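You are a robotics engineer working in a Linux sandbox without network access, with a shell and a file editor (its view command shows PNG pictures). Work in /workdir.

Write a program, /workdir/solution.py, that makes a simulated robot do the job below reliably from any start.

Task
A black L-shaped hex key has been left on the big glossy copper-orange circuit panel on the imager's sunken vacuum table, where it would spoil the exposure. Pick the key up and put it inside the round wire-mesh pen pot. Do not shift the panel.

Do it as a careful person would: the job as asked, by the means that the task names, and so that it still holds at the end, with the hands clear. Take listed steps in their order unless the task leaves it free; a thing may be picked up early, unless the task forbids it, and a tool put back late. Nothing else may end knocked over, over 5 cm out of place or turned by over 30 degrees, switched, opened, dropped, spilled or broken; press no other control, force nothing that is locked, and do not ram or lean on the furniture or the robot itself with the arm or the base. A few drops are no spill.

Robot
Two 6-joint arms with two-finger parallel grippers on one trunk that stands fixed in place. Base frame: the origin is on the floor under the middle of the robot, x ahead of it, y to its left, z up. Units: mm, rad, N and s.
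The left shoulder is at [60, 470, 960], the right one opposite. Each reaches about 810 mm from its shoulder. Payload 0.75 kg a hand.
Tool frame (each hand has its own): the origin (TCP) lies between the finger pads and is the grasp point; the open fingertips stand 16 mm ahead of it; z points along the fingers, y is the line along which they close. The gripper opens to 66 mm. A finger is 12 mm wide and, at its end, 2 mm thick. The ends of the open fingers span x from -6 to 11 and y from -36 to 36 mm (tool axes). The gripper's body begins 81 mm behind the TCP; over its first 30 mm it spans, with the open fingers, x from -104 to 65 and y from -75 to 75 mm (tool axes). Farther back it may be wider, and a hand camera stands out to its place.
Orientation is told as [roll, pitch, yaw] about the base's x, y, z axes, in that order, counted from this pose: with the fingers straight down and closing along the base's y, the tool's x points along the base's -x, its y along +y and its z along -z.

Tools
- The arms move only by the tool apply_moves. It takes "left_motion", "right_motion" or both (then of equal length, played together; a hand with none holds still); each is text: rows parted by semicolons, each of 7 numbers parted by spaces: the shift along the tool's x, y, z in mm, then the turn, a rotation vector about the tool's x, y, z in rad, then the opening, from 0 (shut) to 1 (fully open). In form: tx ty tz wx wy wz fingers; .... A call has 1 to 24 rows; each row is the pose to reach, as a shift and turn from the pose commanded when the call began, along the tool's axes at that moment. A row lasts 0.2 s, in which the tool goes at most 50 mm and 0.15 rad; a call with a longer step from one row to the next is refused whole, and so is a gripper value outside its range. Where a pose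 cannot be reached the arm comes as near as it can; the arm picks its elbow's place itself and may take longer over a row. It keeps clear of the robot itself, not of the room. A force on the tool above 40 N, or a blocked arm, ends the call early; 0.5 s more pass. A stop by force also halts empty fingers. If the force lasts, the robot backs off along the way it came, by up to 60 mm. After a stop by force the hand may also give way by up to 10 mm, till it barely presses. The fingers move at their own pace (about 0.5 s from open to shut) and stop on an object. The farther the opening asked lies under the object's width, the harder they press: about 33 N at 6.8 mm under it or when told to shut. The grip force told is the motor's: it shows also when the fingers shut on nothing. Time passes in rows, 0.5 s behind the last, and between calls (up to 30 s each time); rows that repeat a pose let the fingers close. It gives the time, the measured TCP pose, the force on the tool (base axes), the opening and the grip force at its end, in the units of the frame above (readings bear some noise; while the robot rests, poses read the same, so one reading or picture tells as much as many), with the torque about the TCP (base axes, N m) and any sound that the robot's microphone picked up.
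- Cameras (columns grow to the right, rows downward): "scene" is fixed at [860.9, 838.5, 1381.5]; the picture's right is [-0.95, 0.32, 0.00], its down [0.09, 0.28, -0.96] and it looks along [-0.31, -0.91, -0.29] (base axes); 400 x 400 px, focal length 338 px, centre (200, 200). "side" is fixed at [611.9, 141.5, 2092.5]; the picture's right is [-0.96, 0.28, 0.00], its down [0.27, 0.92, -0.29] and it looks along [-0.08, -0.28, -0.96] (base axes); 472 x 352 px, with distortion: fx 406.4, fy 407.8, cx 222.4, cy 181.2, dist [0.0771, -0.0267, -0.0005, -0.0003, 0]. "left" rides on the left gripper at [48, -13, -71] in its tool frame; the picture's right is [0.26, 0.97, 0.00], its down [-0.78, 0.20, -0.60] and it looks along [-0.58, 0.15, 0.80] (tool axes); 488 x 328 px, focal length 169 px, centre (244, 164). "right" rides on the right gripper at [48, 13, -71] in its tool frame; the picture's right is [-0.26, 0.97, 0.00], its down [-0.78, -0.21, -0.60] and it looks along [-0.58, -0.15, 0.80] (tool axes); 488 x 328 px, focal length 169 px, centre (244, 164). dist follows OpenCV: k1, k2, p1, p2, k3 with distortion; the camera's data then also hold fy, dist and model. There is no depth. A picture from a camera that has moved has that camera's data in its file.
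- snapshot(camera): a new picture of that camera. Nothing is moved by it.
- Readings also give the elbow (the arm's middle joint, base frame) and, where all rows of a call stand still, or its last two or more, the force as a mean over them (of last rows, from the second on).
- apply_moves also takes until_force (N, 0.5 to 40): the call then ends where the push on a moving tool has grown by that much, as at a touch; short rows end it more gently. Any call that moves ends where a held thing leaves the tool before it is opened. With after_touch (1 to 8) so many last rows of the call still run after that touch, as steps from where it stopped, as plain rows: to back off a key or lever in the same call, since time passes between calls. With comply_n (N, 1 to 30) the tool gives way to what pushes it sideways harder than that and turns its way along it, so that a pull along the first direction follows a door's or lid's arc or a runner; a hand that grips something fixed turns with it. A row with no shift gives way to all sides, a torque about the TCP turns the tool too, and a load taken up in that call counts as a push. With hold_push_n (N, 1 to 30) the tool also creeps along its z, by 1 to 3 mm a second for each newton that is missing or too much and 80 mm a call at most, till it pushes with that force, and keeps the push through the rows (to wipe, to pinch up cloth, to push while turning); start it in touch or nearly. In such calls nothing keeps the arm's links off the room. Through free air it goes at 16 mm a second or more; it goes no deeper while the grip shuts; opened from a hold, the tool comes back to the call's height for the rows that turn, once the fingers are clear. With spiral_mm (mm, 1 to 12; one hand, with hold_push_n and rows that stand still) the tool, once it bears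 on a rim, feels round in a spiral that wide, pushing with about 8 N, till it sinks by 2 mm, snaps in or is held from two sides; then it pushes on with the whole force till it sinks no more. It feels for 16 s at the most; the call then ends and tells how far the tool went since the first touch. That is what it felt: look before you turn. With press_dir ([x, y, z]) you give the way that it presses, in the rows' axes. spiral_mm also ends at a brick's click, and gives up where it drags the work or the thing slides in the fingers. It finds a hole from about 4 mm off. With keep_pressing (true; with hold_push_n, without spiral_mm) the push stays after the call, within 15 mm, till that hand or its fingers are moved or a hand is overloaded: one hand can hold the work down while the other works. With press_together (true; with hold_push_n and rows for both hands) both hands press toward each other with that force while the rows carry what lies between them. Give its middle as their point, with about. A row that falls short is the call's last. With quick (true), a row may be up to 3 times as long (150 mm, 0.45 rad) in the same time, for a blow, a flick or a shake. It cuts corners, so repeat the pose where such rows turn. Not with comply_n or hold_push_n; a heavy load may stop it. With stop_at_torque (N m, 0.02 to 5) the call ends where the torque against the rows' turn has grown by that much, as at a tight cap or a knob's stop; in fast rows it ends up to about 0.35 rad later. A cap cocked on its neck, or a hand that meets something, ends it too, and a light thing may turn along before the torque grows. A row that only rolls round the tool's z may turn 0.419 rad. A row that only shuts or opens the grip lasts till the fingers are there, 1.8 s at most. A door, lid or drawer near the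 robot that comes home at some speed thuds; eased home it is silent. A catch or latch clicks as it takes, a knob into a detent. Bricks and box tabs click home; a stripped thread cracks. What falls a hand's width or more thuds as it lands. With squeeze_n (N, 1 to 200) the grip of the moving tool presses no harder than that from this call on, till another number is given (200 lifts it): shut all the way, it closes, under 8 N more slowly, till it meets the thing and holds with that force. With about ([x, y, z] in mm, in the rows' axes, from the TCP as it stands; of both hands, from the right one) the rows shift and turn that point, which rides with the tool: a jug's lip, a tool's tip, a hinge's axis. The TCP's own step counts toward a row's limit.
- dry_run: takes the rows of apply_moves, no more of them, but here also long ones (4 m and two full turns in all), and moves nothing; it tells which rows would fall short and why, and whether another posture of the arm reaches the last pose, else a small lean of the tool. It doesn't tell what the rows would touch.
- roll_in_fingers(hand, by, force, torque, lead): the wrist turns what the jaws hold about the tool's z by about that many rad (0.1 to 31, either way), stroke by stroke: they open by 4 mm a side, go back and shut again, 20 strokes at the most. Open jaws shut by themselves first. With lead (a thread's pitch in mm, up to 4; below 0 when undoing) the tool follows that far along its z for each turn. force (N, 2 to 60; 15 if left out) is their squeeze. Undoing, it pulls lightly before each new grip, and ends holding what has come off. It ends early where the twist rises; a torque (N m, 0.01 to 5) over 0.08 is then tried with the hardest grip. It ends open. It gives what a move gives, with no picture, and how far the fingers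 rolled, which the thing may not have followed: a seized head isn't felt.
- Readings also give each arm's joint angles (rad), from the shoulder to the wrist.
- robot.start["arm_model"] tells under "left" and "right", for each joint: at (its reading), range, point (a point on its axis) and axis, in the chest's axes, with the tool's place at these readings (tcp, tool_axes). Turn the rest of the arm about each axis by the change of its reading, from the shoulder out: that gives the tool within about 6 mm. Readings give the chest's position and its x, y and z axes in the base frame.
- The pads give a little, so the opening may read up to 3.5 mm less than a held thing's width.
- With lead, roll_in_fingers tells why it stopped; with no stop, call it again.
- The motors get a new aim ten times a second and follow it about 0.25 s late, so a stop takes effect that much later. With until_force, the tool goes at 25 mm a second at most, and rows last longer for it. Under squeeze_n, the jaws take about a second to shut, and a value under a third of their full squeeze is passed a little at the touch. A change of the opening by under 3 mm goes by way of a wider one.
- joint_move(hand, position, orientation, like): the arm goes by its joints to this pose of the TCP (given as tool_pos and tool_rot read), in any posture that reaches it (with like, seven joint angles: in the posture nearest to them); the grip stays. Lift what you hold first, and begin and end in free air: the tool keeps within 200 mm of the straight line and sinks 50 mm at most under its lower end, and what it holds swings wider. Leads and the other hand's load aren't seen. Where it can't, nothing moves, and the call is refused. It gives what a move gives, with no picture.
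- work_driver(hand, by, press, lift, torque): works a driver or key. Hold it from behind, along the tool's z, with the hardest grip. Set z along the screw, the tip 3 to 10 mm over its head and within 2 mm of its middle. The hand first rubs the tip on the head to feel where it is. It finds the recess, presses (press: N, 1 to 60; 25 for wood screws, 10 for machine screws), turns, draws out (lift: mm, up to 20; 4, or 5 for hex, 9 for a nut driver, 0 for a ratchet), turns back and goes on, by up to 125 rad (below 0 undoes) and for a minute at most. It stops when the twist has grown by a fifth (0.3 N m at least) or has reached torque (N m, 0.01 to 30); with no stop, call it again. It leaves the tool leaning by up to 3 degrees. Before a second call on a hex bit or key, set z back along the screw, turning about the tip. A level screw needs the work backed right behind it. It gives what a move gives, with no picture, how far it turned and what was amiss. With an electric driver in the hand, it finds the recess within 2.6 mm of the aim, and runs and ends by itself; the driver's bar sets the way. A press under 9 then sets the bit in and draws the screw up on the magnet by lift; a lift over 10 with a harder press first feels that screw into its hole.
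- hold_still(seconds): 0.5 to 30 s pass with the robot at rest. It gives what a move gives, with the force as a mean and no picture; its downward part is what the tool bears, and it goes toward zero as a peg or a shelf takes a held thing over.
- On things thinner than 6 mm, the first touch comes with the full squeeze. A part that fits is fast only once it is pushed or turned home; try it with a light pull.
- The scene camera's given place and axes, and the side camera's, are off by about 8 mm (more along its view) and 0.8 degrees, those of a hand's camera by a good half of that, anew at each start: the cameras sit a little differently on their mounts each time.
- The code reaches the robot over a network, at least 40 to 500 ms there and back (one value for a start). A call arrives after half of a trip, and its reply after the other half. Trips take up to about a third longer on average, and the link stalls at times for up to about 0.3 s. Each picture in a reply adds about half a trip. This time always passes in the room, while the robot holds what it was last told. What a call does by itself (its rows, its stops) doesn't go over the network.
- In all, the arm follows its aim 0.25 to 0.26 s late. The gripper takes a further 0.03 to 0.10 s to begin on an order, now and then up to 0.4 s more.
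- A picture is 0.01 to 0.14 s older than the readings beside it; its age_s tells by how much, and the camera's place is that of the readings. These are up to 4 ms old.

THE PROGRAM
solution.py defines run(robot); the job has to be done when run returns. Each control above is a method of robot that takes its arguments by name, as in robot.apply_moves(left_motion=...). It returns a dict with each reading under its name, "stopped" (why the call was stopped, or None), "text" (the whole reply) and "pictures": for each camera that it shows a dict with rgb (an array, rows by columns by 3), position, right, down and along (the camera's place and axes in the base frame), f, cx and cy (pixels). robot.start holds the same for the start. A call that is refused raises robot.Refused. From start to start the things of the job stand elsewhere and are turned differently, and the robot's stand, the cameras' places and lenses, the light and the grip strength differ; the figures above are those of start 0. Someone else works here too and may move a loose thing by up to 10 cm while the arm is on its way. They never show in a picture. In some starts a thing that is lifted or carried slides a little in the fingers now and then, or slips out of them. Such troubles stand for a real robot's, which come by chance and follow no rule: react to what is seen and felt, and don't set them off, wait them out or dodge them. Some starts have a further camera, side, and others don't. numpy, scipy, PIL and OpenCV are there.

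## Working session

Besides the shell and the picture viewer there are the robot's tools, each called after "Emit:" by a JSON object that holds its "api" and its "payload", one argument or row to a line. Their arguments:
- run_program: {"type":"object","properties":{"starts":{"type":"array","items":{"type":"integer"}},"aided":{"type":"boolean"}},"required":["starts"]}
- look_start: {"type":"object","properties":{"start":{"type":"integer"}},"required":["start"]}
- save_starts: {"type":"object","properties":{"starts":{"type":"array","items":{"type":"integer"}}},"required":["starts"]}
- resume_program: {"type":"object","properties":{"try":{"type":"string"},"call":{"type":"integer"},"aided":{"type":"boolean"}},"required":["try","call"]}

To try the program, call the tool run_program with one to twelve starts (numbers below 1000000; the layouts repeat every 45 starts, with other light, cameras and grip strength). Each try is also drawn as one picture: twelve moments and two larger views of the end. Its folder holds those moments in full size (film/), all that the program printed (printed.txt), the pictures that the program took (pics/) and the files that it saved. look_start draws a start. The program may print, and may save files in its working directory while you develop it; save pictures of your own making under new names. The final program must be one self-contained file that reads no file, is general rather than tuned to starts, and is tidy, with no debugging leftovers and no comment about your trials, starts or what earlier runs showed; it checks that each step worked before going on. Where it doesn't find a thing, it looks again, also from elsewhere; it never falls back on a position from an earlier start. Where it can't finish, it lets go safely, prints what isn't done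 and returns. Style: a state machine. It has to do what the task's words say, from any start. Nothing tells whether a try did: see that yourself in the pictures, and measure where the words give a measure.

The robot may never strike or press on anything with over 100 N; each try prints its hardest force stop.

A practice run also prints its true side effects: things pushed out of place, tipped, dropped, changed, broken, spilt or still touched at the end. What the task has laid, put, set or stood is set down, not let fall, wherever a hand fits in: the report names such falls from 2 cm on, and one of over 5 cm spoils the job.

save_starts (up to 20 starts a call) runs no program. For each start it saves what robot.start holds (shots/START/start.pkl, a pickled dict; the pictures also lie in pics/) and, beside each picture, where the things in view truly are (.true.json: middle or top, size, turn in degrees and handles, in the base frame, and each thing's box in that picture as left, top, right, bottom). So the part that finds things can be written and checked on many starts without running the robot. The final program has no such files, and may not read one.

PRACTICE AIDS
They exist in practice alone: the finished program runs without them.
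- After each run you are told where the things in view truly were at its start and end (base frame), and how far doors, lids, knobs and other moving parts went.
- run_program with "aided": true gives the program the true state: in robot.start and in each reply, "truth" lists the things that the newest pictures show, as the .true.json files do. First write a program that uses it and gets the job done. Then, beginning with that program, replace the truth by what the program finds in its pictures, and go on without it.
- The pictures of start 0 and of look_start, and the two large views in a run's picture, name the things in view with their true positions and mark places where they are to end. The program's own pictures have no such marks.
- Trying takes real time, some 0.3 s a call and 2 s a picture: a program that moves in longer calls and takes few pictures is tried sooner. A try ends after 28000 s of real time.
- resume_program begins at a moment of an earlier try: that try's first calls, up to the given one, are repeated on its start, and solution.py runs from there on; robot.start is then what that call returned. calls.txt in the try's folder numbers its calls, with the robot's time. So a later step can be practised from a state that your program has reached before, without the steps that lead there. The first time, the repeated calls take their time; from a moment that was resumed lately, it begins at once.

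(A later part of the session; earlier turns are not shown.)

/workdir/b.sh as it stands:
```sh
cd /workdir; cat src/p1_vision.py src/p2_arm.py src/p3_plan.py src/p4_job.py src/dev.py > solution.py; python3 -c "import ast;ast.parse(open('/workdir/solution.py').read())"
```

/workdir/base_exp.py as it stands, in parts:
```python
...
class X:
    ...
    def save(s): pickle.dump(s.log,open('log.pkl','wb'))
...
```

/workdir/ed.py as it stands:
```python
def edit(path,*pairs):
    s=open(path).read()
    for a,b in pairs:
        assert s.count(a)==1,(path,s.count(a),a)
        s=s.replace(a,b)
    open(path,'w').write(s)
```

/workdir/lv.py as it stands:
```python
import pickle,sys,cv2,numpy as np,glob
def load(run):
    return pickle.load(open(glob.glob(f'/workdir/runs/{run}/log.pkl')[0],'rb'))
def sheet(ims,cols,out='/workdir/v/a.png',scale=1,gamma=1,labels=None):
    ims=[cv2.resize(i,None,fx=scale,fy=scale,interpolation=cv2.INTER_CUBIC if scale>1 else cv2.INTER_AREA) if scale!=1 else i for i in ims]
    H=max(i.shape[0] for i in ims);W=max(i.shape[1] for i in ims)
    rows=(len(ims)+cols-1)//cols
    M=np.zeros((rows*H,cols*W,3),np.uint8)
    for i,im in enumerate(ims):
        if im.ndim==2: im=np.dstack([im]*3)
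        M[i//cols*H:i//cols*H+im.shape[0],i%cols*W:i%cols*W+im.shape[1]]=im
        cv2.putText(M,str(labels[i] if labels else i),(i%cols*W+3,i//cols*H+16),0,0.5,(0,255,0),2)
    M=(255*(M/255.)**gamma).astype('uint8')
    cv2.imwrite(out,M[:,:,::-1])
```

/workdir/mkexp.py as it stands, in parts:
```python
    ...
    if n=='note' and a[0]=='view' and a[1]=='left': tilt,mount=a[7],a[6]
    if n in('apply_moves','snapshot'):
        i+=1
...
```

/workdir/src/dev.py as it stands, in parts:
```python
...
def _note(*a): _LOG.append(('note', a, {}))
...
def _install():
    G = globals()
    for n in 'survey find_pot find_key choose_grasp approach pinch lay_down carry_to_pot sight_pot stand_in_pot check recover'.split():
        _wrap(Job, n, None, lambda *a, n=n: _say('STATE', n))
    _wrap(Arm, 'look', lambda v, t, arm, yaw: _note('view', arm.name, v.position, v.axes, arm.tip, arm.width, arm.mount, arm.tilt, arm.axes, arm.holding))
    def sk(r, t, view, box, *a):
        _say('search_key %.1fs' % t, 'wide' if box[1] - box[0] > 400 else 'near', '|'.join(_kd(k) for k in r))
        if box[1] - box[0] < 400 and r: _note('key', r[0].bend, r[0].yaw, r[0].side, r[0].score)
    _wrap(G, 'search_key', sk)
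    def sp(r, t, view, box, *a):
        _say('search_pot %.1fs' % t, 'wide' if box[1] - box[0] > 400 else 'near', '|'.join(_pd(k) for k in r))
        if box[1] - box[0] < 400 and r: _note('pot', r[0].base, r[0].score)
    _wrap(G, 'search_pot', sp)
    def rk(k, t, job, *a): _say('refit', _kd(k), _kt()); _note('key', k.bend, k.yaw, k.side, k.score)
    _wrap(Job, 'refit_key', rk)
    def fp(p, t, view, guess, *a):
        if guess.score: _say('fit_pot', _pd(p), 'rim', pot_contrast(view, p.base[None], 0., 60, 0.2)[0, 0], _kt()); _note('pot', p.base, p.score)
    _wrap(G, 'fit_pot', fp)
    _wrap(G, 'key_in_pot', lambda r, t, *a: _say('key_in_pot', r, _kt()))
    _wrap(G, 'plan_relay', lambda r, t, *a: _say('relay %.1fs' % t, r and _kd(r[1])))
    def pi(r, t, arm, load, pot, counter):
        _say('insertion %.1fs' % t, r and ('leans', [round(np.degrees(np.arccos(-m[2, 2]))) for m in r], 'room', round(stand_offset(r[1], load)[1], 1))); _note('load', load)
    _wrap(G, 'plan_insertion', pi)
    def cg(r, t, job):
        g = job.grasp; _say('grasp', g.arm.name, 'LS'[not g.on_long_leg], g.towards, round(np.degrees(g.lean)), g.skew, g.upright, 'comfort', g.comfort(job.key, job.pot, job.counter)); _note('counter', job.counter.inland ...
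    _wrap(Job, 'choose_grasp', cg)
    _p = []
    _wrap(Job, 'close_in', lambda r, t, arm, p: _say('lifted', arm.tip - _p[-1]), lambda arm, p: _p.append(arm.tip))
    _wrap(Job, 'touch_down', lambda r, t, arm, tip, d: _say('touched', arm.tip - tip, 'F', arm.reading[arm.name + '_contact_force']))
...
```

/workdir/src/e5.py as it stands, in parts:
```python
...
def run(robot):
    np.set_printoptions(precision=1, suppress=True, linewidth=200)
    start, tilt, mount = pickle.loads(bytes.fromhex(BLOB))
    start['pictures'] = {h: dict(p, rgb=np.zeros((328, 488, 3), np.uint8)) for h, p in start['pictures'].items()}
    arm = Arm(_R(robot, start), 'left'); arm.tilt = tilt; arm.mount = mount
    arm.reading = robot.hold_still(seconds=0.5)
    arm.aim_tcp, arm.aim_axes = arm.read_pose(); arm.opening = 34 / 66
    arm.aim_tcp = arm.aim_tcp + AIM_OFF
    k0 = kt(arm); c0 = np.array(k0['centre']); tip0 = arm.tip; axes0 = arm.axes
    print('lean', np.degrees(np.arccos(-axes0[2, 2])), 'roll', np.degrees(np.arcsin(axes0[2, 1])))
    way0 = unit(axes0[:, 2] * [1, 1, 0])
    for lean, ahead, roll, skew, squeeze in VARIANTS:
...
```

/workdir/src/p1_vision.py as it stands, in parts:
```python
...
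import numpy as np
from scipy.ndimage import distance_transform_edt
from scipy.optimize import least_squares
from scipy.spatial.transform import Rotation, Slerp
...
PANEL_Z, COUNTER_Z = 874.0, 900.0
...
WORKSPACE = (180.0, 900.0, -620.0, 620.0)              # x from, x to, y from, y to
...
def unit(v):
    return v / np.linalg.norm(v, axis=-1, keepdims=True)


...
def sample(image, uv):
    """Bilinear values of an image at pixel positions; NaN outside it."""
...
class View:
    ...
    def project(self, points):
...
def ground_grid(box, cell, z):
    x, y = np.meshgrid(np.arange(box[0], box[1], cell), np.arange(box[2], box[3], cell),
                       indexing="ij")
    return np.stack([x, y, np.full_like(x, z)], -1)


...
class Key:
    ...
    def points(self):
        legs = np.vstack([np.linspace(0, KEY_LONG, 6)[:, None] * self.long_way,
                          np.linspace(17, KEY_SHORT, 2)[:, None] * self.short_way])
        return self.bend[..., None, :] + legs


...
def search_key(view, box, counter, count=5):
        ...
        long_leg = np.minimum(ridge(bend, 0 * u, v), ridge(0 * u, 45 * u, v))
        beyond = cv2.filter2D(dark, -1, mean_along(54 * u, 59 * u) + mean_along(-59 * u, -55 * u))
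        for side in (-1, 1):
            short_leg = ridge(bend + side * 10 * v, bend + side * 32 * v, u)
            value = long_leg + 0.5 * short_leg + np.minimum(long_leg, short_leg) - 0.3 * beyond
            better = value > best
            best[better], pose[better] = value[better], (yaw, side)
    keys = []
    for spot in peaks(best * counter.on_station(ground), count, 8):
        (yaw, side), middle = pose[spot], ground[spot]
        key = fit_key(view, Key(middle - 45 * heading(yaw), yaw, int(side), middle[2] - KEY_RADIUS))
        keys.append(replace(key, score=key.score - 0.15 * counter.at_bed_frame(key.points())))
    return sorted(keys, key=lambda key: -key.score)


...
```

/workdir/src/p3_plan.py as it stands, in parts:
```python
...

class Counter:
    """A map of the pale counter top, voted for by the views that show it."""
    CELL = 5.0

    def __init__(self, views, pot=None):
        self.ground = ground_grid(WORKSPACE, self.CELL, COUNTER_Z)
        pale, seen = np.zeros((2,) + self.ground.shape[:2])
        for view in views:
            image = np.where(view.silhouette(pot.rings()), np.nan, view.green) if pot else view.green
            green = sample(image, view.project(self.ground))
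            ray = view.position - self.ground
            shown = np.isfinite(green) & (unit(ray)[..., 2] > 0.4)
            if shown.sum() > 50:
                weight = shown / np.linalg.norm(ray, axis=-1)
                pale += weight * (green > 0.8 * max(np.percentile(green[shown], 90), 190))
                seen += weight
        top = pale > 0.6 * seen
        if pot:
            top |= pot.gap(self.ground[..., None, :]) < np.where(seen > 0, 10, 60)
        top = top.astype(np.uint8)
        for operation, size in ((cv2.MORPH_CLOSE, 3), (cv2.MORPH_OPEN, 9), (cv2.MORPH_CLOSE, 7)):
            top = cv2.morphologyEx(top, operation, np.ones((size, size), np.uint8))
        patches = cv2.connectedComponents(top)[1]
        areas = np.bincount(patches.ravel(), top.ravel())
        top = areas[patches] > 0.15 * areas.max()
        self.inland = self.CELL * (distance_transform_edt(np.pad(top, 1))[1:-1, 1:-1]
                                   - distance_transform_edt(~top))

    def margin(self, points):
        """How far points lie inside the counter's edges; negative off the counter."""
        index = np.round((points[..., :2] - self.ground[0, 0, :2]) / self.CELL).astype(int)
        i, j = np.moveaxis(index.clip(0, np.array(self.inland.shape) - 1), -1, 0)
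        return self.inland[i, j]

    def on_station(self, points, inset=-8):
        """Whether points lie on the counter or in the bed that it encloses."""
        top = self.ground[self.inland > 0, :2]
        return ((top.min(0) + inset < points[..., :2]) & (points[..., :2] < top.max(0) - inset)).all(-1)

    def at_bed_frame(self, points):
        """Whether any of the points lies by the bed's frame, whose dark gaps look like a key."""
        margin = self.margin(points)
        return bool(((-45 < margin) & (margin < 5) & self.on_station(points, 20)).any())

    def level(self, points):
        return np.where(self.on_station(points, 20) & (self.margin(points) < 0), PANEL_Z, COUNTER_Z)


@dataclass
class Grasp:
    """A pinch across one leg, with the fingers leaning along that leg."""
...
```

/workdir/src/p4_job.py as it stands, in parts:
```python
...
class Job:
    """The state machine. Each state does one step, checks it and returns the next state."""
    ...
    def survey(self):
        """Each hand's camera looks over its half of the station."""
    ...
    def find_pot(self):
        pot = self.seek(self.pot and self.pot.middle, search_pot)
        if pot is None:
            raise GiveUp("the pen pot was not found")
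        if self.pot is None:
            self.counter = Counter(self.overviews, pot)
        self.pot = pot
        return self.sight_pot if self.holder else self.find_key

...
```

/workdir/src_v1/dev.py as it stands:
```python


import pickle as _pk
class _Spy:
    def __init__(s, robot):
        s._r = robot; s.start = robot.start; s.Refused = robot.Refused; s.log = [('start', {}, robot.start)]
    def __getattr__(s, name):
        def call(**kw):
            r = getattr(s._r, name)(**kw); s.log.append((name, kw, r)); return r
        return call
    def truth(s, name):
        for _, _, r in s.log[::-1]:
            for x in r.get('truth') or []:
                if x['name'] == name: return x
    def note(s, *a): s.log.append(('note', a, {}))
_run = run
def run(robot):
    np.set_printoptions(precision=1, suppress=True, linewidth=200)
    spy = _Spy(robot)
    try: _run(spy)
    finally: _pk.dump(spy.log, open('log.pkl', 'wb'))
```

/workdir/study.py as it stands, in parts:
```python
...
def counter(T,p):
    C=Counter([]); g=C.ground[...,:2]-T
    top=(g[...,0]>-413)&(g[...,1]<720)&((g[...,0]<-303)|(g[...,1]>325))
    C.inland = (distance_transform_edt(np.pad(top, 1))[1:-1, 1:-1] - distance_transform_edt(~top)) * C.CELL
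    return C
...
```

View /workdir/v/a.png

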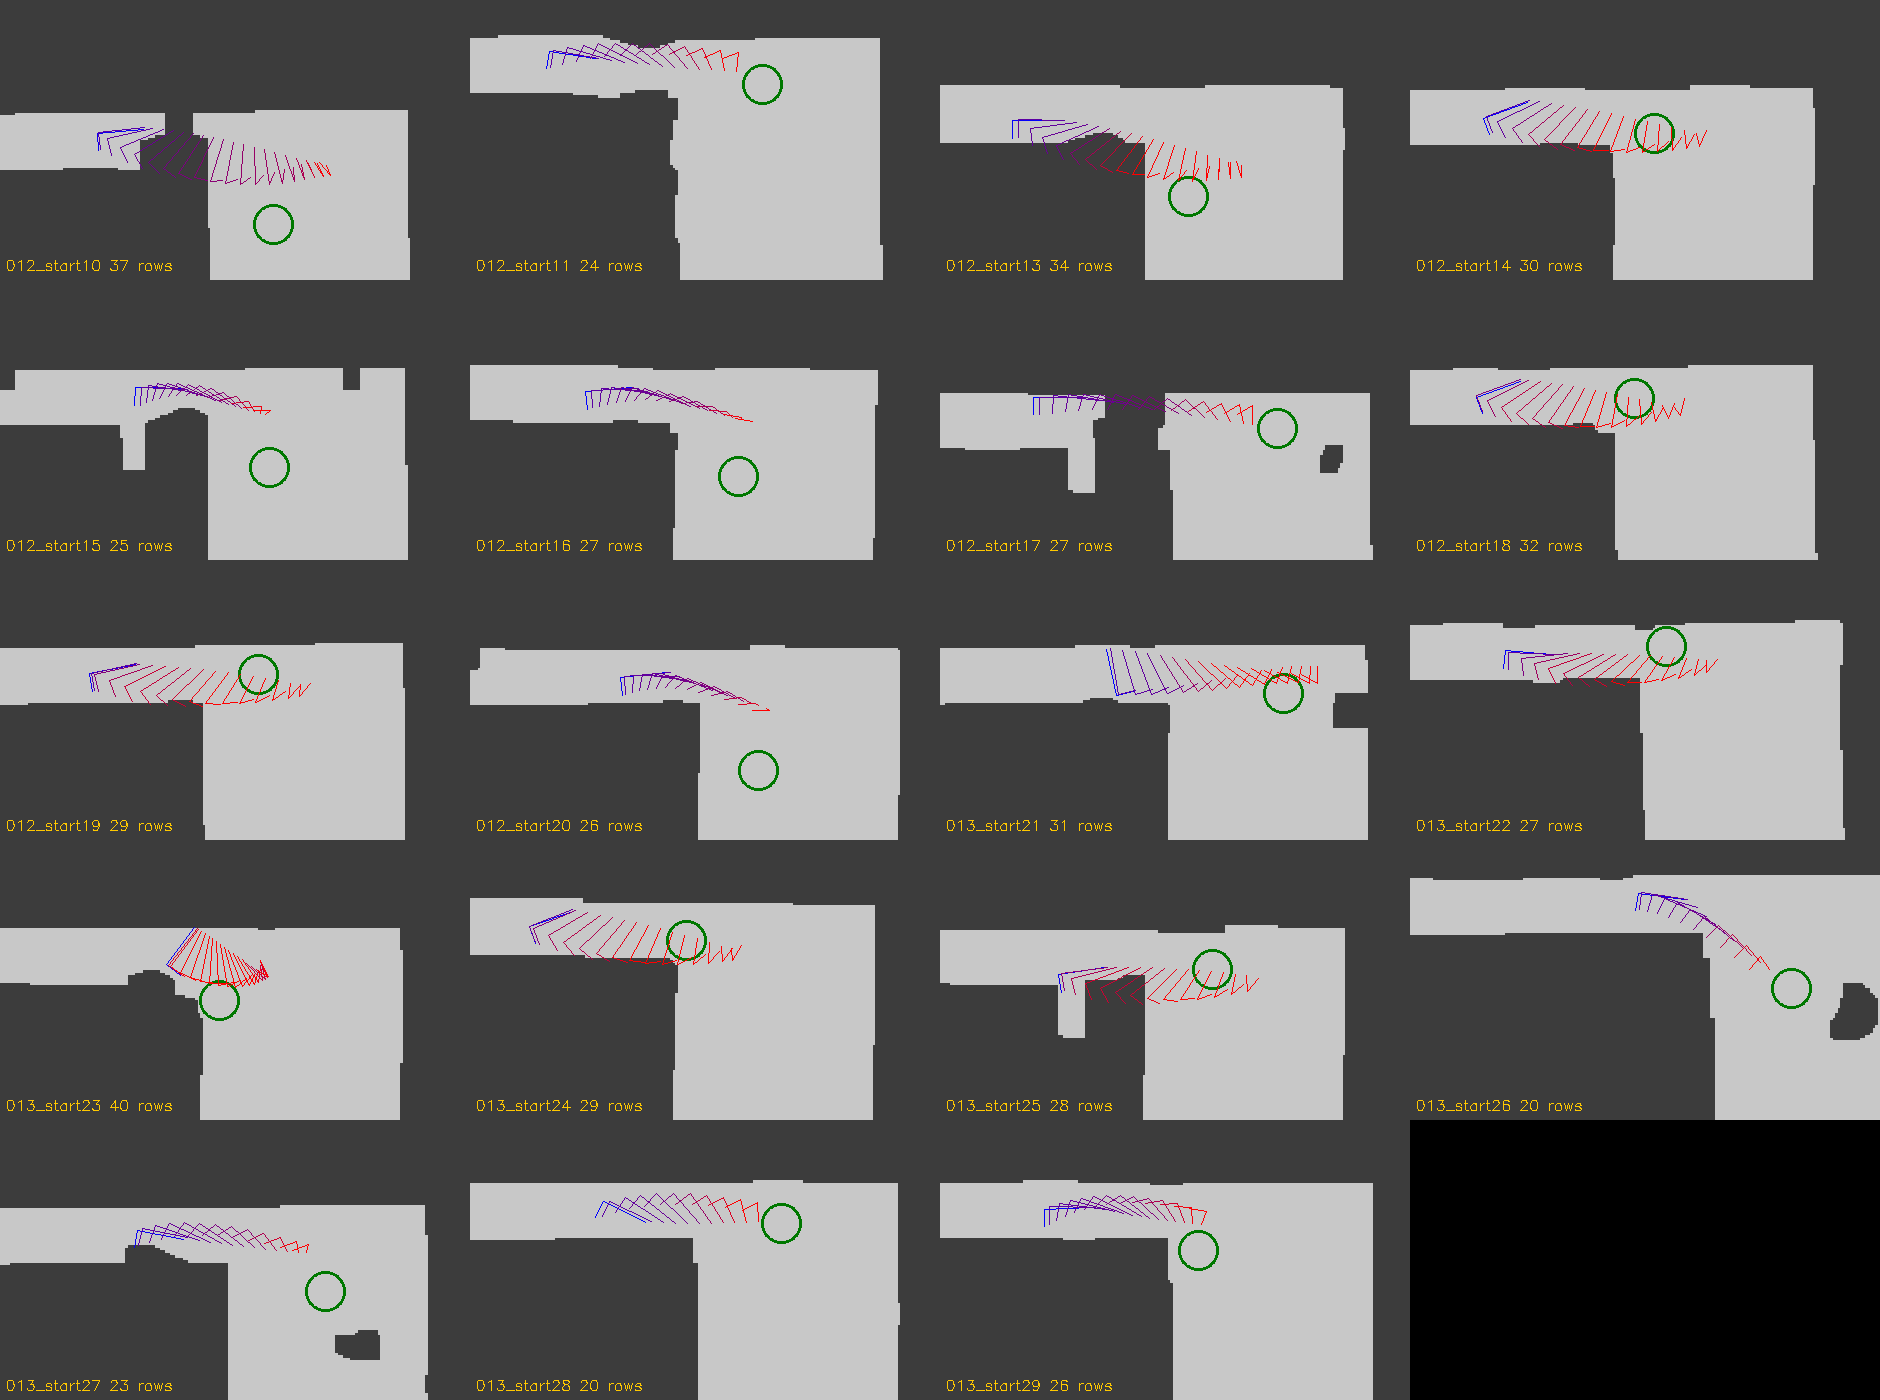

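```bash
cd /workdir && python3 - <<'E'
from lv import *
from PIL import Image
L=load('013_start23')
ims=[];t=0
for n,a,r in L:
    t=r.get('t',t)
    if n=='snapshot' and a['camera'] in('left','right') and 262<t<300: ims.append(np.rot90(r['pictures'][a['camera']]['rgb'],2))
ims=ims[:4]
W=np.vstack([np.hstack(ims[i:i+2]) for i in (0,2)]).astype(float)
Image.fromarray((255*(W/255)**0.7).astype('uint8')).resize((1464,984),Image.BICUBIC).save('v/a.png')
import glob
for p in sorted(glob.glob('runs/009*/log.pkl')+glob.glob('runs/01[023]*/log.pkl')):
    run=p.split('/')[1]; L=load(run); last=None; st=''
    for n,a,r in L:
        if n=='note' and a[0]=='say' and a[1].startswith('STATE'): st=a[1][6:]
        for x in r.get('truth') or []:
            if 'hex' in x['name']:
                if last and st in('approach','find_key','choose_grasp','survey','find_pot') and np.linalg.norm(np.subtract(x['centre'],last['centre']))>8: print(run,st,last['centre'],last['yaw'],'->',np.subtract(x['centre'],last['centre']),x['yaw'])
                last=x
E
```

```text
009_start0 approach [650.0, -130.0, 877.0] -90.0 -> [-72.   3.   0.] -82.0
009_start24 find_pot [384.0, 117.0, 1107.0] 14.0 -> [-15.  12. -31.] -50.0
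009_start6 approach [552.0, -199.0, 878.0] -90.0 -> [51. -4.  0.] -109.0
009_start7 find_pot [584.0, 165.0, 1092.0] 18.0 -> [10. 35. -5.] -12.0
009_start7 find_pot [594.0, 200.0, 1087.0] -12.0 -> [-3. -7. -4.] -31.0
009_start7 find_pot [591.0, 193.0, 1083.0] -31.0 -> [  1.  -1. -19.] -31.0
009_start7 find_pot [589.0, 174.0, 1082.0] 5.0 -> [ 2. 29.  3.] -9.0
009_start7 find_pot [591.0, 203.0, 1085.0] -9.0 -> [-4. -9. -3.] -31.0
009_start7 find_pot [587.0, 194.0, 1082.0] -31.0 -> [  1.  -1. -22.] -31.0
009_start7 find_pot [591.0, 173.0, 1084.0] 3.0 -> [ 3. 31.  1.] -9.0
009_start7 find_pot [594.0, 204.0, 1085.0] -9.0 -> [ -4. -10.  -2.] -31.0
009_start7 find_pot [590.0, 194.0, 1083.0] -31.0 -> [  1.  -1. -23.] -31.0
009_start7 find_pot [591.0, 173.0, 1084.0] 2.0 -> [ 2. 31.  2.] -9.0
009_start7 find_pot [593.0, 204.0, 1086.0] -9.0 -> [ -4. -10.  -3.] -31.0
009_start7 find_pot [589.0, 194.0, 1083.0] -31.0 -> [  1.  -2. -23.] -31.0
009_start7 find_pot [592.0, 175.0, 1084.0] 5.0 -> [ 2. 30.  1.] -9.0
009_start7 find_pot [594.0, 205.0, 1085.0] -9.0 -> [ -4. -11.  -2.] -31.0
009_start7 find_pot [590.0, 194.0, 1083.0] -31.0 -> [  1.   0. -21.] -31.0
009_start7 find_pot [591.0, 174.0, 1085.0] 2.0 -> [ 3. 30.  0.] -9.0
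009_start7 find_pot [594.0, 204.0, 1085.0] -9.0 -> [ -4. -10.  -1.] -31.0
009_start7 find_pot [590.0, 194.0, 1084.0] -31.0 -> [  1.  -1. -22.] -31.0
009_start7 find_pot [591.0, 175.0, 1085.0] 2.0 -> [ 2. 29.  1.] -9.0
009_start7 find_pot [593.0, 204.0, 1086.0] -9.0 -> [-5. -9. -3.] -31.0
009_start7 find_pot [588.0, 195.0, 1083.0] -31.0 -> [  2.  -1. -23.] -31.0
009_start7 find_pot [591.0, 172.0, 1078.0] 3.0 -> [ 2. 29.  6.] -9.0
009_start7 find_pot [593.0, 201.0, 1084.0] -9.0 -> [-4. -9. -2.] -31.0
009_start7 find_pot [589.0, 192.0, 1082.0] -31.0 -> [  2.  -1. -30.] -31.0
009_start7 find_pot [592.0, 174.0, 1083.0] 4.0 -> [ 3. 30.  2.] -9.0
009_start7 find_pot [595.0, 204.0, 1085.0] -9.0 -> [ -6. -10.  -3.] -31.0
009_start7 find_pot [589.0, 194.0, 1082.0] -31.0 -> [  2.  -1. -20.] -31.0
009_start7 find_pot [590.0, 173.0, 1081.0] -2.0 -> [ 2. 30.  4.] -10.0
009_start7 find_pot [592.0, 203.0, 1085.0] -10.0 -> [-5. -9. -3.] -31.0
009_start7 find_pot [587.0, 194.0, 1082.0] -31.0 -> [  2.  -1. -22.] -31.0
009_start7 find_pot [592.0, 174.0, 1084.0] 2.0 -> [ 2. 30.  2.] -9.0
009_start7 find_pot [594.0, 204.0, 1086.0] -9.0 -> [-4. -9. -3.] -31.0
009_start7 find_pot [590.0, 195.0, 1083.0] -31.0 -> [  1.  -1. -21.] -31.0
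009_start7 find_pot [591.0, 172.0, 1085.0] 1.0 -> [ 2. 32.  0.] -9.0
009_start7 find_pot [593.0, 204.0, 1085.0] -9.0 -> [-4. -9. -3.] -31.0
009_start7 find_pot [589.0, 195.0, 1082.0] -31.0 -> [  1.  -2. -19.] -31.0
009_start7 find_pot [590.0, 193.0, 1062.0] -31.0 -> [-2.  1. 17.] -32.0
009_start7 find_pot [588.0, 194.0, 1079.0] -32.0 -> [-24. -27.   0.] -3.0
009_start7 find_pot [564.0, 167.0, 1079.0] -3.0 -> [  1.  -1. -32.] -2.0
009_start7 find_pot [596.0, 177.0, 1085.0] -2.0 -> [ 1. 31.  0.] -9.0
009_start7 find_pot [597.0, 208.0, 1085.0] -9.0 -> [-5. -9. -3.] -30.0
009_start7 find_pot [592.0, 199.0, 1082.0] -30.0 -> [  2.  -1. -21.] -30.0
009_start7 find_pot [593.0, 198.0, 1060.0] -30.0 -> [-1.  0. 18.] -31.0
009_start7 find_pot [592.0, 198.0, 1078.0] -31.0 -> [-29. -28.   0.] -3.0
009_start7 find_pot [563.0, 170.0, 1078.0] -3.0 -> [  1.  -1. -16.] -2.0
009_start7 find_pot [597.0, 176.0, 1087.0] -4.0 -> [ 1. 31. -1.] -9.0
009_start7 find_pot [598.0, 207.0, 1086.0] -9.0 -> [-5. -9. -4.] -31.0
009_start7 find_pot [593.0, 198.0, 1082.0] -31.0 -> [  2.  -1. -18.] -31.0
009_start7 find_pot [595.0, 197.0, 1063.0] -31.0 -> [-2.  0. 17.] -31.0
009_start7 find_pot [593.0, 197.0, 1080.0] -31.0 -> [-23. -26.   0.] -2.0
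009_start7 find_pot [570.0, 171.0, 1080.0] -2.0 -> [  1.  -1. -26.] -2.0
009_start7 find_pot [595.0, 178.0, 1087.0] -2.0 -> [ 2. 31. -1.] -9.0
009_start7 find_pot [597.0, 209.0, 1086.0] -9.0 -> [ -6. -10.  -4.] -31.0
009_start7 find_pot [591.0, 199.0, 1082.0] -31.0 -> [  1.  -1. -14.] -31.0
009_start7 find_pot [592.0, 198.0, 1067.0] -31.0 -> [-1.  1. 13.] -31.0
009_start7 find_pot [591.0, 199.0, 1080.0] -31.0 -> [-20. -29.  -2.] -2.0
009_start7 find_pot [571.0, 170.0, 1078.0] -2.0 -> [  1.  -1. -26.] -2.0
009_start7 find_pot [597.0, 177.0, 1086.0] -3.0 -> [ 1. 31.  0.] -9.0
009_start7 find_pot [598.0, 208.0, 1086.0] -9.0 -> [-4. -9. -4.] -30.0
009_start7 find_pot [594.0, 199.0, 1082.0] -30.0 -> [  1.  -1. -21.] -30.0
009_start7 find_pot [595.0, 198.0, 1060.0] -30.0 -> [-1.  0. 19.] -30.0
009_start7 find_pot [594.0, 198.0, 1079.0] -30.0 -> [-24. -27.  -1.] -2.0
009_start7 find_pot [570.0, 171.0, 1078.0] -2.0 -> [  1.  -1. -21.] -2.0
009_start7 find_pot [597.0, 176.0, 1086.0] -4.0 -> [ 1. 32.  0.] -9.0
009_start7 find_pot [598.0, 208.0, 1086.0] -9.0 -> [ -4. -10.  -5.] -31.0
009_start7 find_pot [594.0, 198.0, 1081.0] -31.0 -> [  1.   0. -18.] -31.0
009_start7 find_pot [595.0, 198.0, 1062.0] -31.0 -> [-1.  0. 17.] -31.0
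009_start7 find_pot [594.0, 198.0, 1079.0] -31.0 -> [-24. -28.  -1.] -2.0
009_start7 find_pot [570.0, 170.0, 1078.0] -2.0 -> [  2.  -1. -24.] -2.0
009_start7 find_pot [596.0, 176.0, 1086.0] -4.0 -> [ 1. 32. -1.] -9.0
009_start7 find_pot [597.0, 208.0, 1085.0] -9.0 -> [-4. -9. -2.] -31.0
009_start7 find_pot [593.0, 199.0, 1083.0] -31.0 -> [  1.  -1. -18.] -31.0
009_start7 find_pot [594.0, 198.0, 1065.0] -31.0 -> [-2.  0. 16.] -31.0
009_start7 find_pot [592.0, 198.0, 1081.0] -31.0 -> [-29. -29.  -3.] -3.0
009_start7 find_pot [563.0, 169.0, 1078.0] -3.0 -> [  1.  -1. -23.] -2.0
009_start7 find_pot [596.0, 176.0, 1085.0] -3.0 -> [ 1. 31.  0.] -9.0
009_start7 find_pot [597.0, 207.0, 1085.0] -9.0 -> [-5. -9. -4.] -31.0
009_start7 find_pot [592.0, 198.0, 1081.0] -31.0 -> [  2.  -1. -21.] -31.0
009_start7 find_pot [594.0, 197.0, 1059.0] -31.0 -> [-2.  1. 16.] -31.0
009_start7 find_pot [592.0, 198.0, 1075.0] -31.0 -> [-30. -28.   3.] -3.0
009_start7 find_pot [562.0, 170.0, 1078.0] -3.0 -> [  2.  -2. -22.] -2.0
009_start7 find_pot [596.0, 176.0, 1085.0] -5.0 -> [ 1. 31.  0.] -9.0
009_start7 find_pot [597.0, 207.0, 1085.0] -9.0 -> [-6. -9. -4.] -31.0
009_start7 find_pot [591.0, 198.0, 1081.0] -31.0 -> [  2.  -1. -18.] -31.0
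009_start7 find_pot [593.0, 197.0, 1062.0] -31.0 -> [-2.  1. 19.] -31.0
009_start7 find_pot [591.0, 198.0, 1081.0] -31.0 -> [-21. -29.  -3.] -2.0
009_start7 find_pot [570.0, 169.0, 1078.0] -2.0 -> [  2.  -1. -28.] -2.0
009_start7 find_pot [594.0, 177.0, 1088.0] -6.0 -> [ 1. 32. -2.] -9.0
009_start7 find_pot [595.0, 209.0, 1086.0] -9.0 -> [-4. -9. -3.] -30.0
009_start7 find_pot [591.0, 200.0, 1083.0] -30.0 -> [  0.  -1. -17.] -30.0
009_start7 find_pot [591.0, 173.0, 1086.0] -3.0 -> [ 0. 31. -1.] -9.0
009_start7 find_pot [591.0, 204.0, 1085.0] -9.0 -> [-4. -9. -4.] -31.0
009_start7 find_pot [587.0, 195.0, 1081.0] -31.0 -> [  2.  -1. -17.] -31.0
009_start7 find_pot [591.0, 172.0, 1086.0] -3.0 -> [ 1. 32. -2.] -9.0
009_start7 find_pot [592.0, 204.0, 1084.0] -9.0 -> [-5. -9. -2.] -31.0
009_start7 find_pot [587.0, 195.0, 1082.0] -31.0 -> [  1.  -1. -21.] -31.0
009_start7 find_pot [589.0, 193.0, 1060.0] -31.0 -> [-2.  1. 17.] -31.0
009_start7 find_pot [587.0, 194.0, 1077.0] -31.0 -> [-24. -27.   0.] -3.0
009_start7 find_pot [563.0, 167.0, 1077.0] -3.0 -> [  1.  -2. -32.] -2.0
009_start7 find_pot [598.0, 176.0, 1084.0] -6.0 -> [ 0. 32.  0.] -9.0
009_start7 find_pot [598.0, 208.0, 1084.0] -9.0 -> [ -4. -10.  -4.] -31.0
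009_start7 find_pot [594.0, 198.0, 1080.0] -31.0 -> [  1.  -1. -23.] -31.0
009_start7 find_pot [595.0, 197.0, 1056.0] -31.0 -> [-1.  1. 19.] -31.0
009_start7 find_pot [594.0, 198.0, 1075.0] -31.0 -> [-31. -28.   3.] -3.0
009_start7 find_pot [563.0, 170.0, 1078.0] -3.0 -> [  1.  -1. -24.] -2.0
009_start7 find_pot [598.0, 176.0, 1085.0] -6.0 -> [-1. 32. -1.] -9.0
009_start7 find_pot [597.0, 208.0, 1084.0] -9.0 -> [-4. -9. -3.] -31.0
009_start7 find_pot [593.0, 199.0, 1081.0] -31.0 -> [  2.  -1. -21.] -31.0
009_start7 find_pot [595.0, 198.0, 1060.0] -31.0 -> [-2.  1. 18.] -31.0
009_start7 find_pot [593.0, 199.0, 1078.0] -31.0 -> [-30. -30.   0.] -2.0
009_start7 find_pot [563.0, 169.0, 1078.0] -2.0 -> [  1.  -2. -24.] -2.0
009_start7 find_pot [597.0, 174.0, 1084.0] -7.0 -> [ 1. 32.  1.] -9.0
009_start7 find_pot [598.0, 206.0, 1085.0] -9.0 -> [-4. -9. -3.] -31.0
009_start7 find_pot [594.0, 197.0, 1082.0] -31.0 -> [  1.  -1. -23.] -31.0
009_start7 find_pot [595.0, 196.0, 1059.0] -31.0 -> [-2.  1. 17.] -31.0
009_start7 find_pot [593.0, 197.0, 1076.0] -31.0 -> [-23. -26.   1.] -2.0
009_start7 find_pot [570.0, 171.0, 1077.0] -2.0 -> [  1.  -1. -26.] -2.0
009_start7 find_pot [594.0, 177.0, 1090.0] -7.0 -> [ 0. 32. -4.] -9.0
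009_start7 find_pot [594.0, 209.0, 1086.0] -9.0 -> [-4. -9. -4.] -31.0
009_start7 find_pot [590.0, 200.0, 1082.0] -31.0 -> [  0.   0. -18.] -31.0
009_start7 find_pot [590.0, 200.0, 1064.0] -31.0 -> [-1.  0. 12.] -31.0
009_start7 find_pot [589.0, 200.0, 1076.0] -31.0 -> [-28. -31.   2.] -2.0
009_start7 find_pot [561.0, 169.0, 1078.0] -2.0 -> [  1.  -1. -21.] -2.0
009_start7 find_pot [595.0, 175.0, 1087.0] -7.0 -> [ 1. 33. -2.] -10.0
009_start7 find_pot [596.0, 208.0, 1085.0] -10.0 -> [-5. -9. -4.] -31.0
009_start7 find_pot [591.0, 199.0, 1081.0] -31.0 -> [  1.  -1. -19.] -31.0
009_start7 find_pot [592.0, 198.0, 1061.0] -31.0 -> [-1.  1. 15.] -31.0
009_start7 find_pot [591.0, 199.0, 1076.0] -31.0 -> [-28. -30.   1.] -3.0
009_start7 find_pot [563.0, 169.0, 1077.0] -3.0 -> [  1.  -1. -21.] -2.0
009_start7 find_pot [597.0, 175.0, 1086.0] -8.0 -> [ 0. 32. -1.] -10.0
009_start7 find_pot [597.0, 207.0, 1085.0] -10.0 -> [-5. -9. -4.] -31.0
009_start7 find_pot [592.0, 198.0, 1081.0] -31.0 -> [  1.   0. -20.] -31.0
009_start7 find_pot [593.0, 198.0, 1060.0] -31.0 -> [-1.  0. 18.] -31.0
009_start7 find_pot [592.0, 198.0, 1078.0] -31.0 -> [-29. -29.   0.] -3.0
009_start7 find_pot [563.0, 169.0, 1078.0] -3.0 -> [  0.  -1. -21.] -2.0
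009_start7 find_pot [597.0, 175.0, 1086.0] -10.0 -> [-1. 32. -2.] -10.0
009_start7 find_pot [596.0, 207.0, 1084.0] -10.0 -> [-4. -9. -3.] -31.0
009_start7 find_pot [592.0, 198.0, 1081.0] -31.0 -> [  1.  -1. -18.] -31.0
009_start7 find_pot [591.0, 173.0, 1087.0] -6.0 -> [-1. 31. -3.] -10.0
009_start7 find_pot [587.0, 197.0, 1082.0] -31.0 -> [  1.  -1. -22.] -31.0
009_start7 find_pot [592.0, 172.0, 1086.0] -6.0 -> [ 0. 31. -2.] -10.0
009_start7 find_pot [592.0, 203.0, 1084.0] -10.0 -> [-5. -8. -3.] -31.0
009_start7 find_pot [587.0, 195.0, 1081.0] -31.0 -> [  2.  -1. -21.] -31.0
009_start7 find_pot [591.0, 170.0, 1081.0] -10.0 -> [ 1. 32.  2.] -10.0
009_start7 find_pot [592.0, 202.0, 1083.0] -10.0 -> [-6. -9. -3.] -31.0
009_start7 find_pot [586.0, 193.0, 1080.0] -31.0 -> [  2.   0. -28.] -31.0
009_start7 find_pot [592.0, 173.0, 1085.0] -11.0 -> [ 0. 31. -1.] -10.0
009_start7 find_pot [592.0, 204.0, 1084.0] -10.0 -> [-4. -8. -3.] -31.0
009_start7 find_pot [588.0, 196.0, 1081.0] -31.0 -> [  1.  -1. -22.] -31.0
009_start7 find_pot [592.0, 173.0, 1086.0] -7.0 -> [ 0. 31. -2.] -10.0
009_start7 find_pot [592.0, 204.0, 1084.0] -10.0 -> [-5. -8. -3.] -31.0
009_start7 find_pot [587.0, 196.0, 1081.0] -31.0 -> [  1.  -1. -20.] -31.0
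009_start7 find_pot [588.0, 195.0, 1061.0] -31.0 -> [-1.  1. 16.] -31.0
009_start7 find_pot [587.0, 196.0, 1077.0] -31.0 -> [-152. -289.    8.] -70.0
009_start7 find_pot [435.0, -93.0, 1085.0] -70.0 -> [ 14. -21. -46.] -69.0
009_start7 find_pot [449.0, -114.0, 1039.0] -69.0 -> [  8. -13. -49.] -69.0
009_start7 find_pot [457.0, -127.0, 990.0] -69.0 -> [  1.   0. -51.] -69.0
009_start7 find_pot [456.0, -127.0, 934.0] -70.0 -> [  3.  -3. -30.] -70.0
010_start2 approach [417.0, -116.0, 903.0] -79.0 -> [-10.  57.   0.] -82.0
010_start9 approach [597.0, -179.0, 878.0] -90.0 -> [73.  3.  0.] -120.0
010_start9 approach [670.0, -176.0, 878.0] -120.0 -> [30.  4.  0.] -119.0
012_start10 approach [647.0, -180.0, 878.0] -90.0 -> [-59.  21.   0.] -83.0
012_start11 approach [497.0, -214.0, 878.0] -90.0 -> [-39.  35.   0.] -89.0
012_start13 approach [393.0, -127.0, 903.0] -90.0 -> [ 41. -32.   0.] -93.0
012_start16 approach [405.0, -134.0, 903.0] -79.0 -> [12. 57.  0.] -86.0
012_start17 approach [647.0, -147.0, 878.0] -90.0 -> [ -3. -49.   0.] -89.0
012_start20 approach [443.0, -97.0, 903.0] -84.0 -> [-15.  65.   0.] -83.0
012_start20 approach [428.0, -32.0, 903.0] -83.0 -> [-5. 25.  0.] -83.0
013_start22 approach [547.0, -153.0, 878.0] -90.0 -> [25. 14.  0.] -94.0
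013_start22 approach [572.0, -139.0, 878.0] -94.0 -> [26. 14.  0.] -97.0
013_start23 approach [685.0, -130.0, 877.0] -90.0 -> [-46. -37.   0.] -89.0
013_start26 approach [497.0, 5.0, 878.0] -90.0 -> [  6. -68.   0.] -87.0
013_start26 approach [503.0, -63.0, 878.0] -87.0 -> [  1. -20.   0.] -85.0
013_start27 approach [408.0, -115.0, 903.0] -90.0 -> [10. 65.  0.] -99.0
013_start27 approach [418.0, -50.0, 903.0] -99.0 -> [ 2. 13.  0.] -100.0
013_start28 approach [547.0, -124.0, 878.0] -90.0 -> [-71.  20.   0.] -67.0
013_start28 approach [476.0, -104.0, 878.0] -67.0 -> [-11.   3.   0.] -66.0
```

View /workdir/v/a.png

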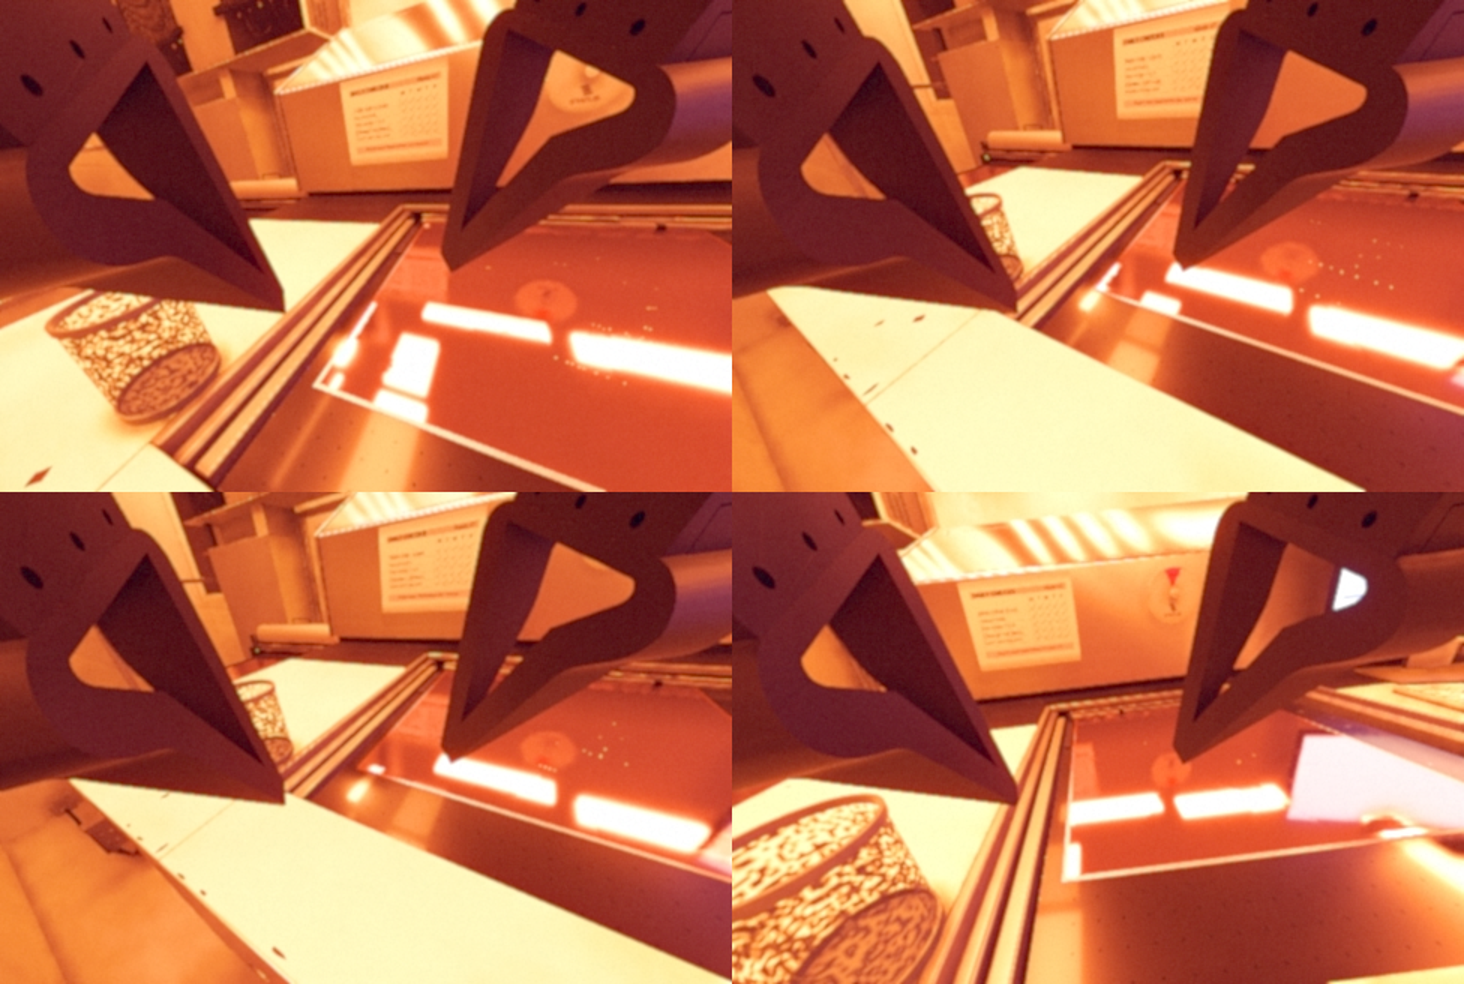

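```bash
cd /workdir && cp -r src src_v2 && cat > e_.py <<'E'
import re
s=open('src/p3_plan.py').read()
a=s.index('class Counter:'); b=s.index('@dataclass\nclass Grasp')
s=s[:a]+'''class Counter:
    """The pale counter top: a strip in front of the sunken bed, and a wide part left of it."""
    CELL = 5.0

    def __init__(self, views):
        """Sets the edges so that they enclose what the views show as pale, and little else."""
        self.ground = ground_grid(WORKSPACE, self.CELL, COUNTER_Z)
        votes, seen = np.zeros((2,) + self.ground.shape[:2])
        for view in views:
            green = sample(view.green, view.project(self.ground))
            ray = view.position - self.ground
            shown = np.isfinite(green) & (unit(ray)[..., 2] > 0.4)
            if shown.sum() > 50:
                weight = shown / np.linalg.norm(ray, axis=-1)
                pale = green > 0.8 * max(np.percentile(green[shown], 90), 190)
                votes += weight * (pale - 0.5)
                seen += weight
        within = (votes / seen.clip(1e-9))[::-1].cumsum(0)[::-1].cumsum(1)
        darkest = np.minimum.accumulate(np.minimum.accumulate(within[::-1], 0)[::-1], 1)
        narrowest = int(70 / self.CELL)
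        worth = within[:-narrowest, narrowest:] - darkest[narrowest:, :-narrowest]
        i, j = np.unravel_index(worth.argmax(), worth.shape)
        beds = within[i + narrowest:, :j + 1]
        k, m = np.unravel_index(beds.argmin(), beds.shape)
        half = np.array([-0.5, 0.5]) * self.CELL
        self.corner = self.ground[i, j + narrowest, :2] + half          # front left
        self.bed_corner = self.ground[i + narrowest + k, m, :2] + half

    def from_brink(self, points):
        """How far points lie inside the station's outer edges."""
        return ((points[..., :2] - self.corner) * [1, -1]).min(-1)

    def from_bed(self, points):
        """How far points lie outside the bed; negative in it."""
        out = (points[..., :2] - self.bed_corner) * [-1, 1]
        return np.linalg.norm(out.clip(0), axis=-1) + out.max(-1).clip(max=0)

    def margin(self, points):
        return np.minimum(self.from_brink(points), self.from_bed(points))

    def at_bed_frame(self, points):
        """Whether any of the points lies by the bed's frame, whose dark gaps look like a key."""
        return bool((abs(self.from_bed(points) + 20) < 25).any())

    def level(self, points):
        return np.where(self.from_bed(points) < 0, PANEL_Z, COUNTER_Z)


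'''+s[b:]
open('src/p3_plan.py','w').write(s)
from ed import edit
edit('src/p1_vision.py',('best * counter.on_station(ground)','best * (counter.from_brink(ground) > -8)'),('from scipy.ndimage import distance_transform_edt\n',''))
edit('src/p4_job.py',('''        if self.pot is None:
            self.counter = Counter(self.overviews, pot)
''',''))
edit('src/dev.py',("_note('counter', job.counter.inland)","_note('corners', job.counter.corner, job.counter.bed_corner)"))
E
python3 e_.py && cat > cf.py <<'E'
import sys,glob,pickle; from lv import load
exec(''.join(open('src/%s.py'%n).read() for n in('p1_vision','p2_arm','p3_plan','p4_job')))
np.set_printoptions(precision=0,suppress=True,linewidth=200)
class Rep:
    class Refused(Exception): pass
    def __init__(s,L): s.start=L[0][2]; s.it=iter([x for x in L[1:] if x[0]!='note'])
    def __getattr__(s,n): return lambda **k: next(s.it)[2]
out={}
for p in sorted(x for pat in sys.argv[1:] for x in glob.glob('runs/%s/log.pkl'%pat)):
    run=p.split('/')[1]; L=load(run); j=Job(Rep(L)); j.survey(); c=j.counter
    sw=[x['centre'] for n,a,r in L for x in r.get('truth') or [] if x['name']=='vacuum switch']
    out[run]=(c.corner,c.bed_corner)
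    if sw: print(run[:3],run[9:],c.corner-sw[0][:2],c.bed_corner-sw[0][:2],'%.1f'%np.degrees(j.yaw),end=' | ')
pickle.dump(out,open('corners.pkl','wb'))
E
OMP_NUM_THREADS=1 python3 cf.py '010*' '012*' '013*'
```

```text
010 2 [   2. 1168.] [118. 768.] 0.0 | 010 3 [  -2. 1172.] [118. 772.] 1.2 | 010 4 [   2. 1168.] [112. 768.] 0.0 | 010 5 [   2. 1168.] [112. 762.] -0.5 | 010 6 [   2. 1168.] [112. 768.] -0.2 | 010 7 [  -2. 1168.] [118. 768.] 0.0 | 010 8 [   2. 1168.] [112. 772.] -0.5 | 010 9 [  -2. 1168.] [112. 768.] 0.0 | 012 11 [   2. 1178.] [118. 772.] 0.8 | 012 13 [  -2. 1162.] [112. 768.] -0.2 | 012 14 [   2. 1162.] [118. 768.] -0.2 | 012 15 [   8. 1172.] [118. 772.] 0.8 | 012 16 [  -2. 1168.] [108. 762.] -1.0 | 012 17 [   2. 1168.] [118. 772.] 0.5 | 012 18 [   2. 1168.] [118. 768.] 0.8 | 012 19 [   2. 1168.] [118. 762.] 0.8 | 012 20 [   2. 1168.] [118. 762.] -0.5 | 013 21 [  -2. 1162.] [118. 762.] 0.2 | 013 22 [   2. 1172.] [122. 772.] 1.0 | 013 23 [   2. 1158.] [118. 758.] -0.5 | 013 24 [  -8. 1168.] [108. 762.] -0.8 | 013 25 [   2. 1162.] [112. 762.] -0.8 | 013 26 [   2. 1138.] [118. 768.] 0.0 | 013 27 [   2. 1162.] [118. 762.] 0.2 | 013 28 [   2. 1162.] [118. 762.] 0.0 | 013 29 [   2. 1172.] [112. 772.] 0.2 | 
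```

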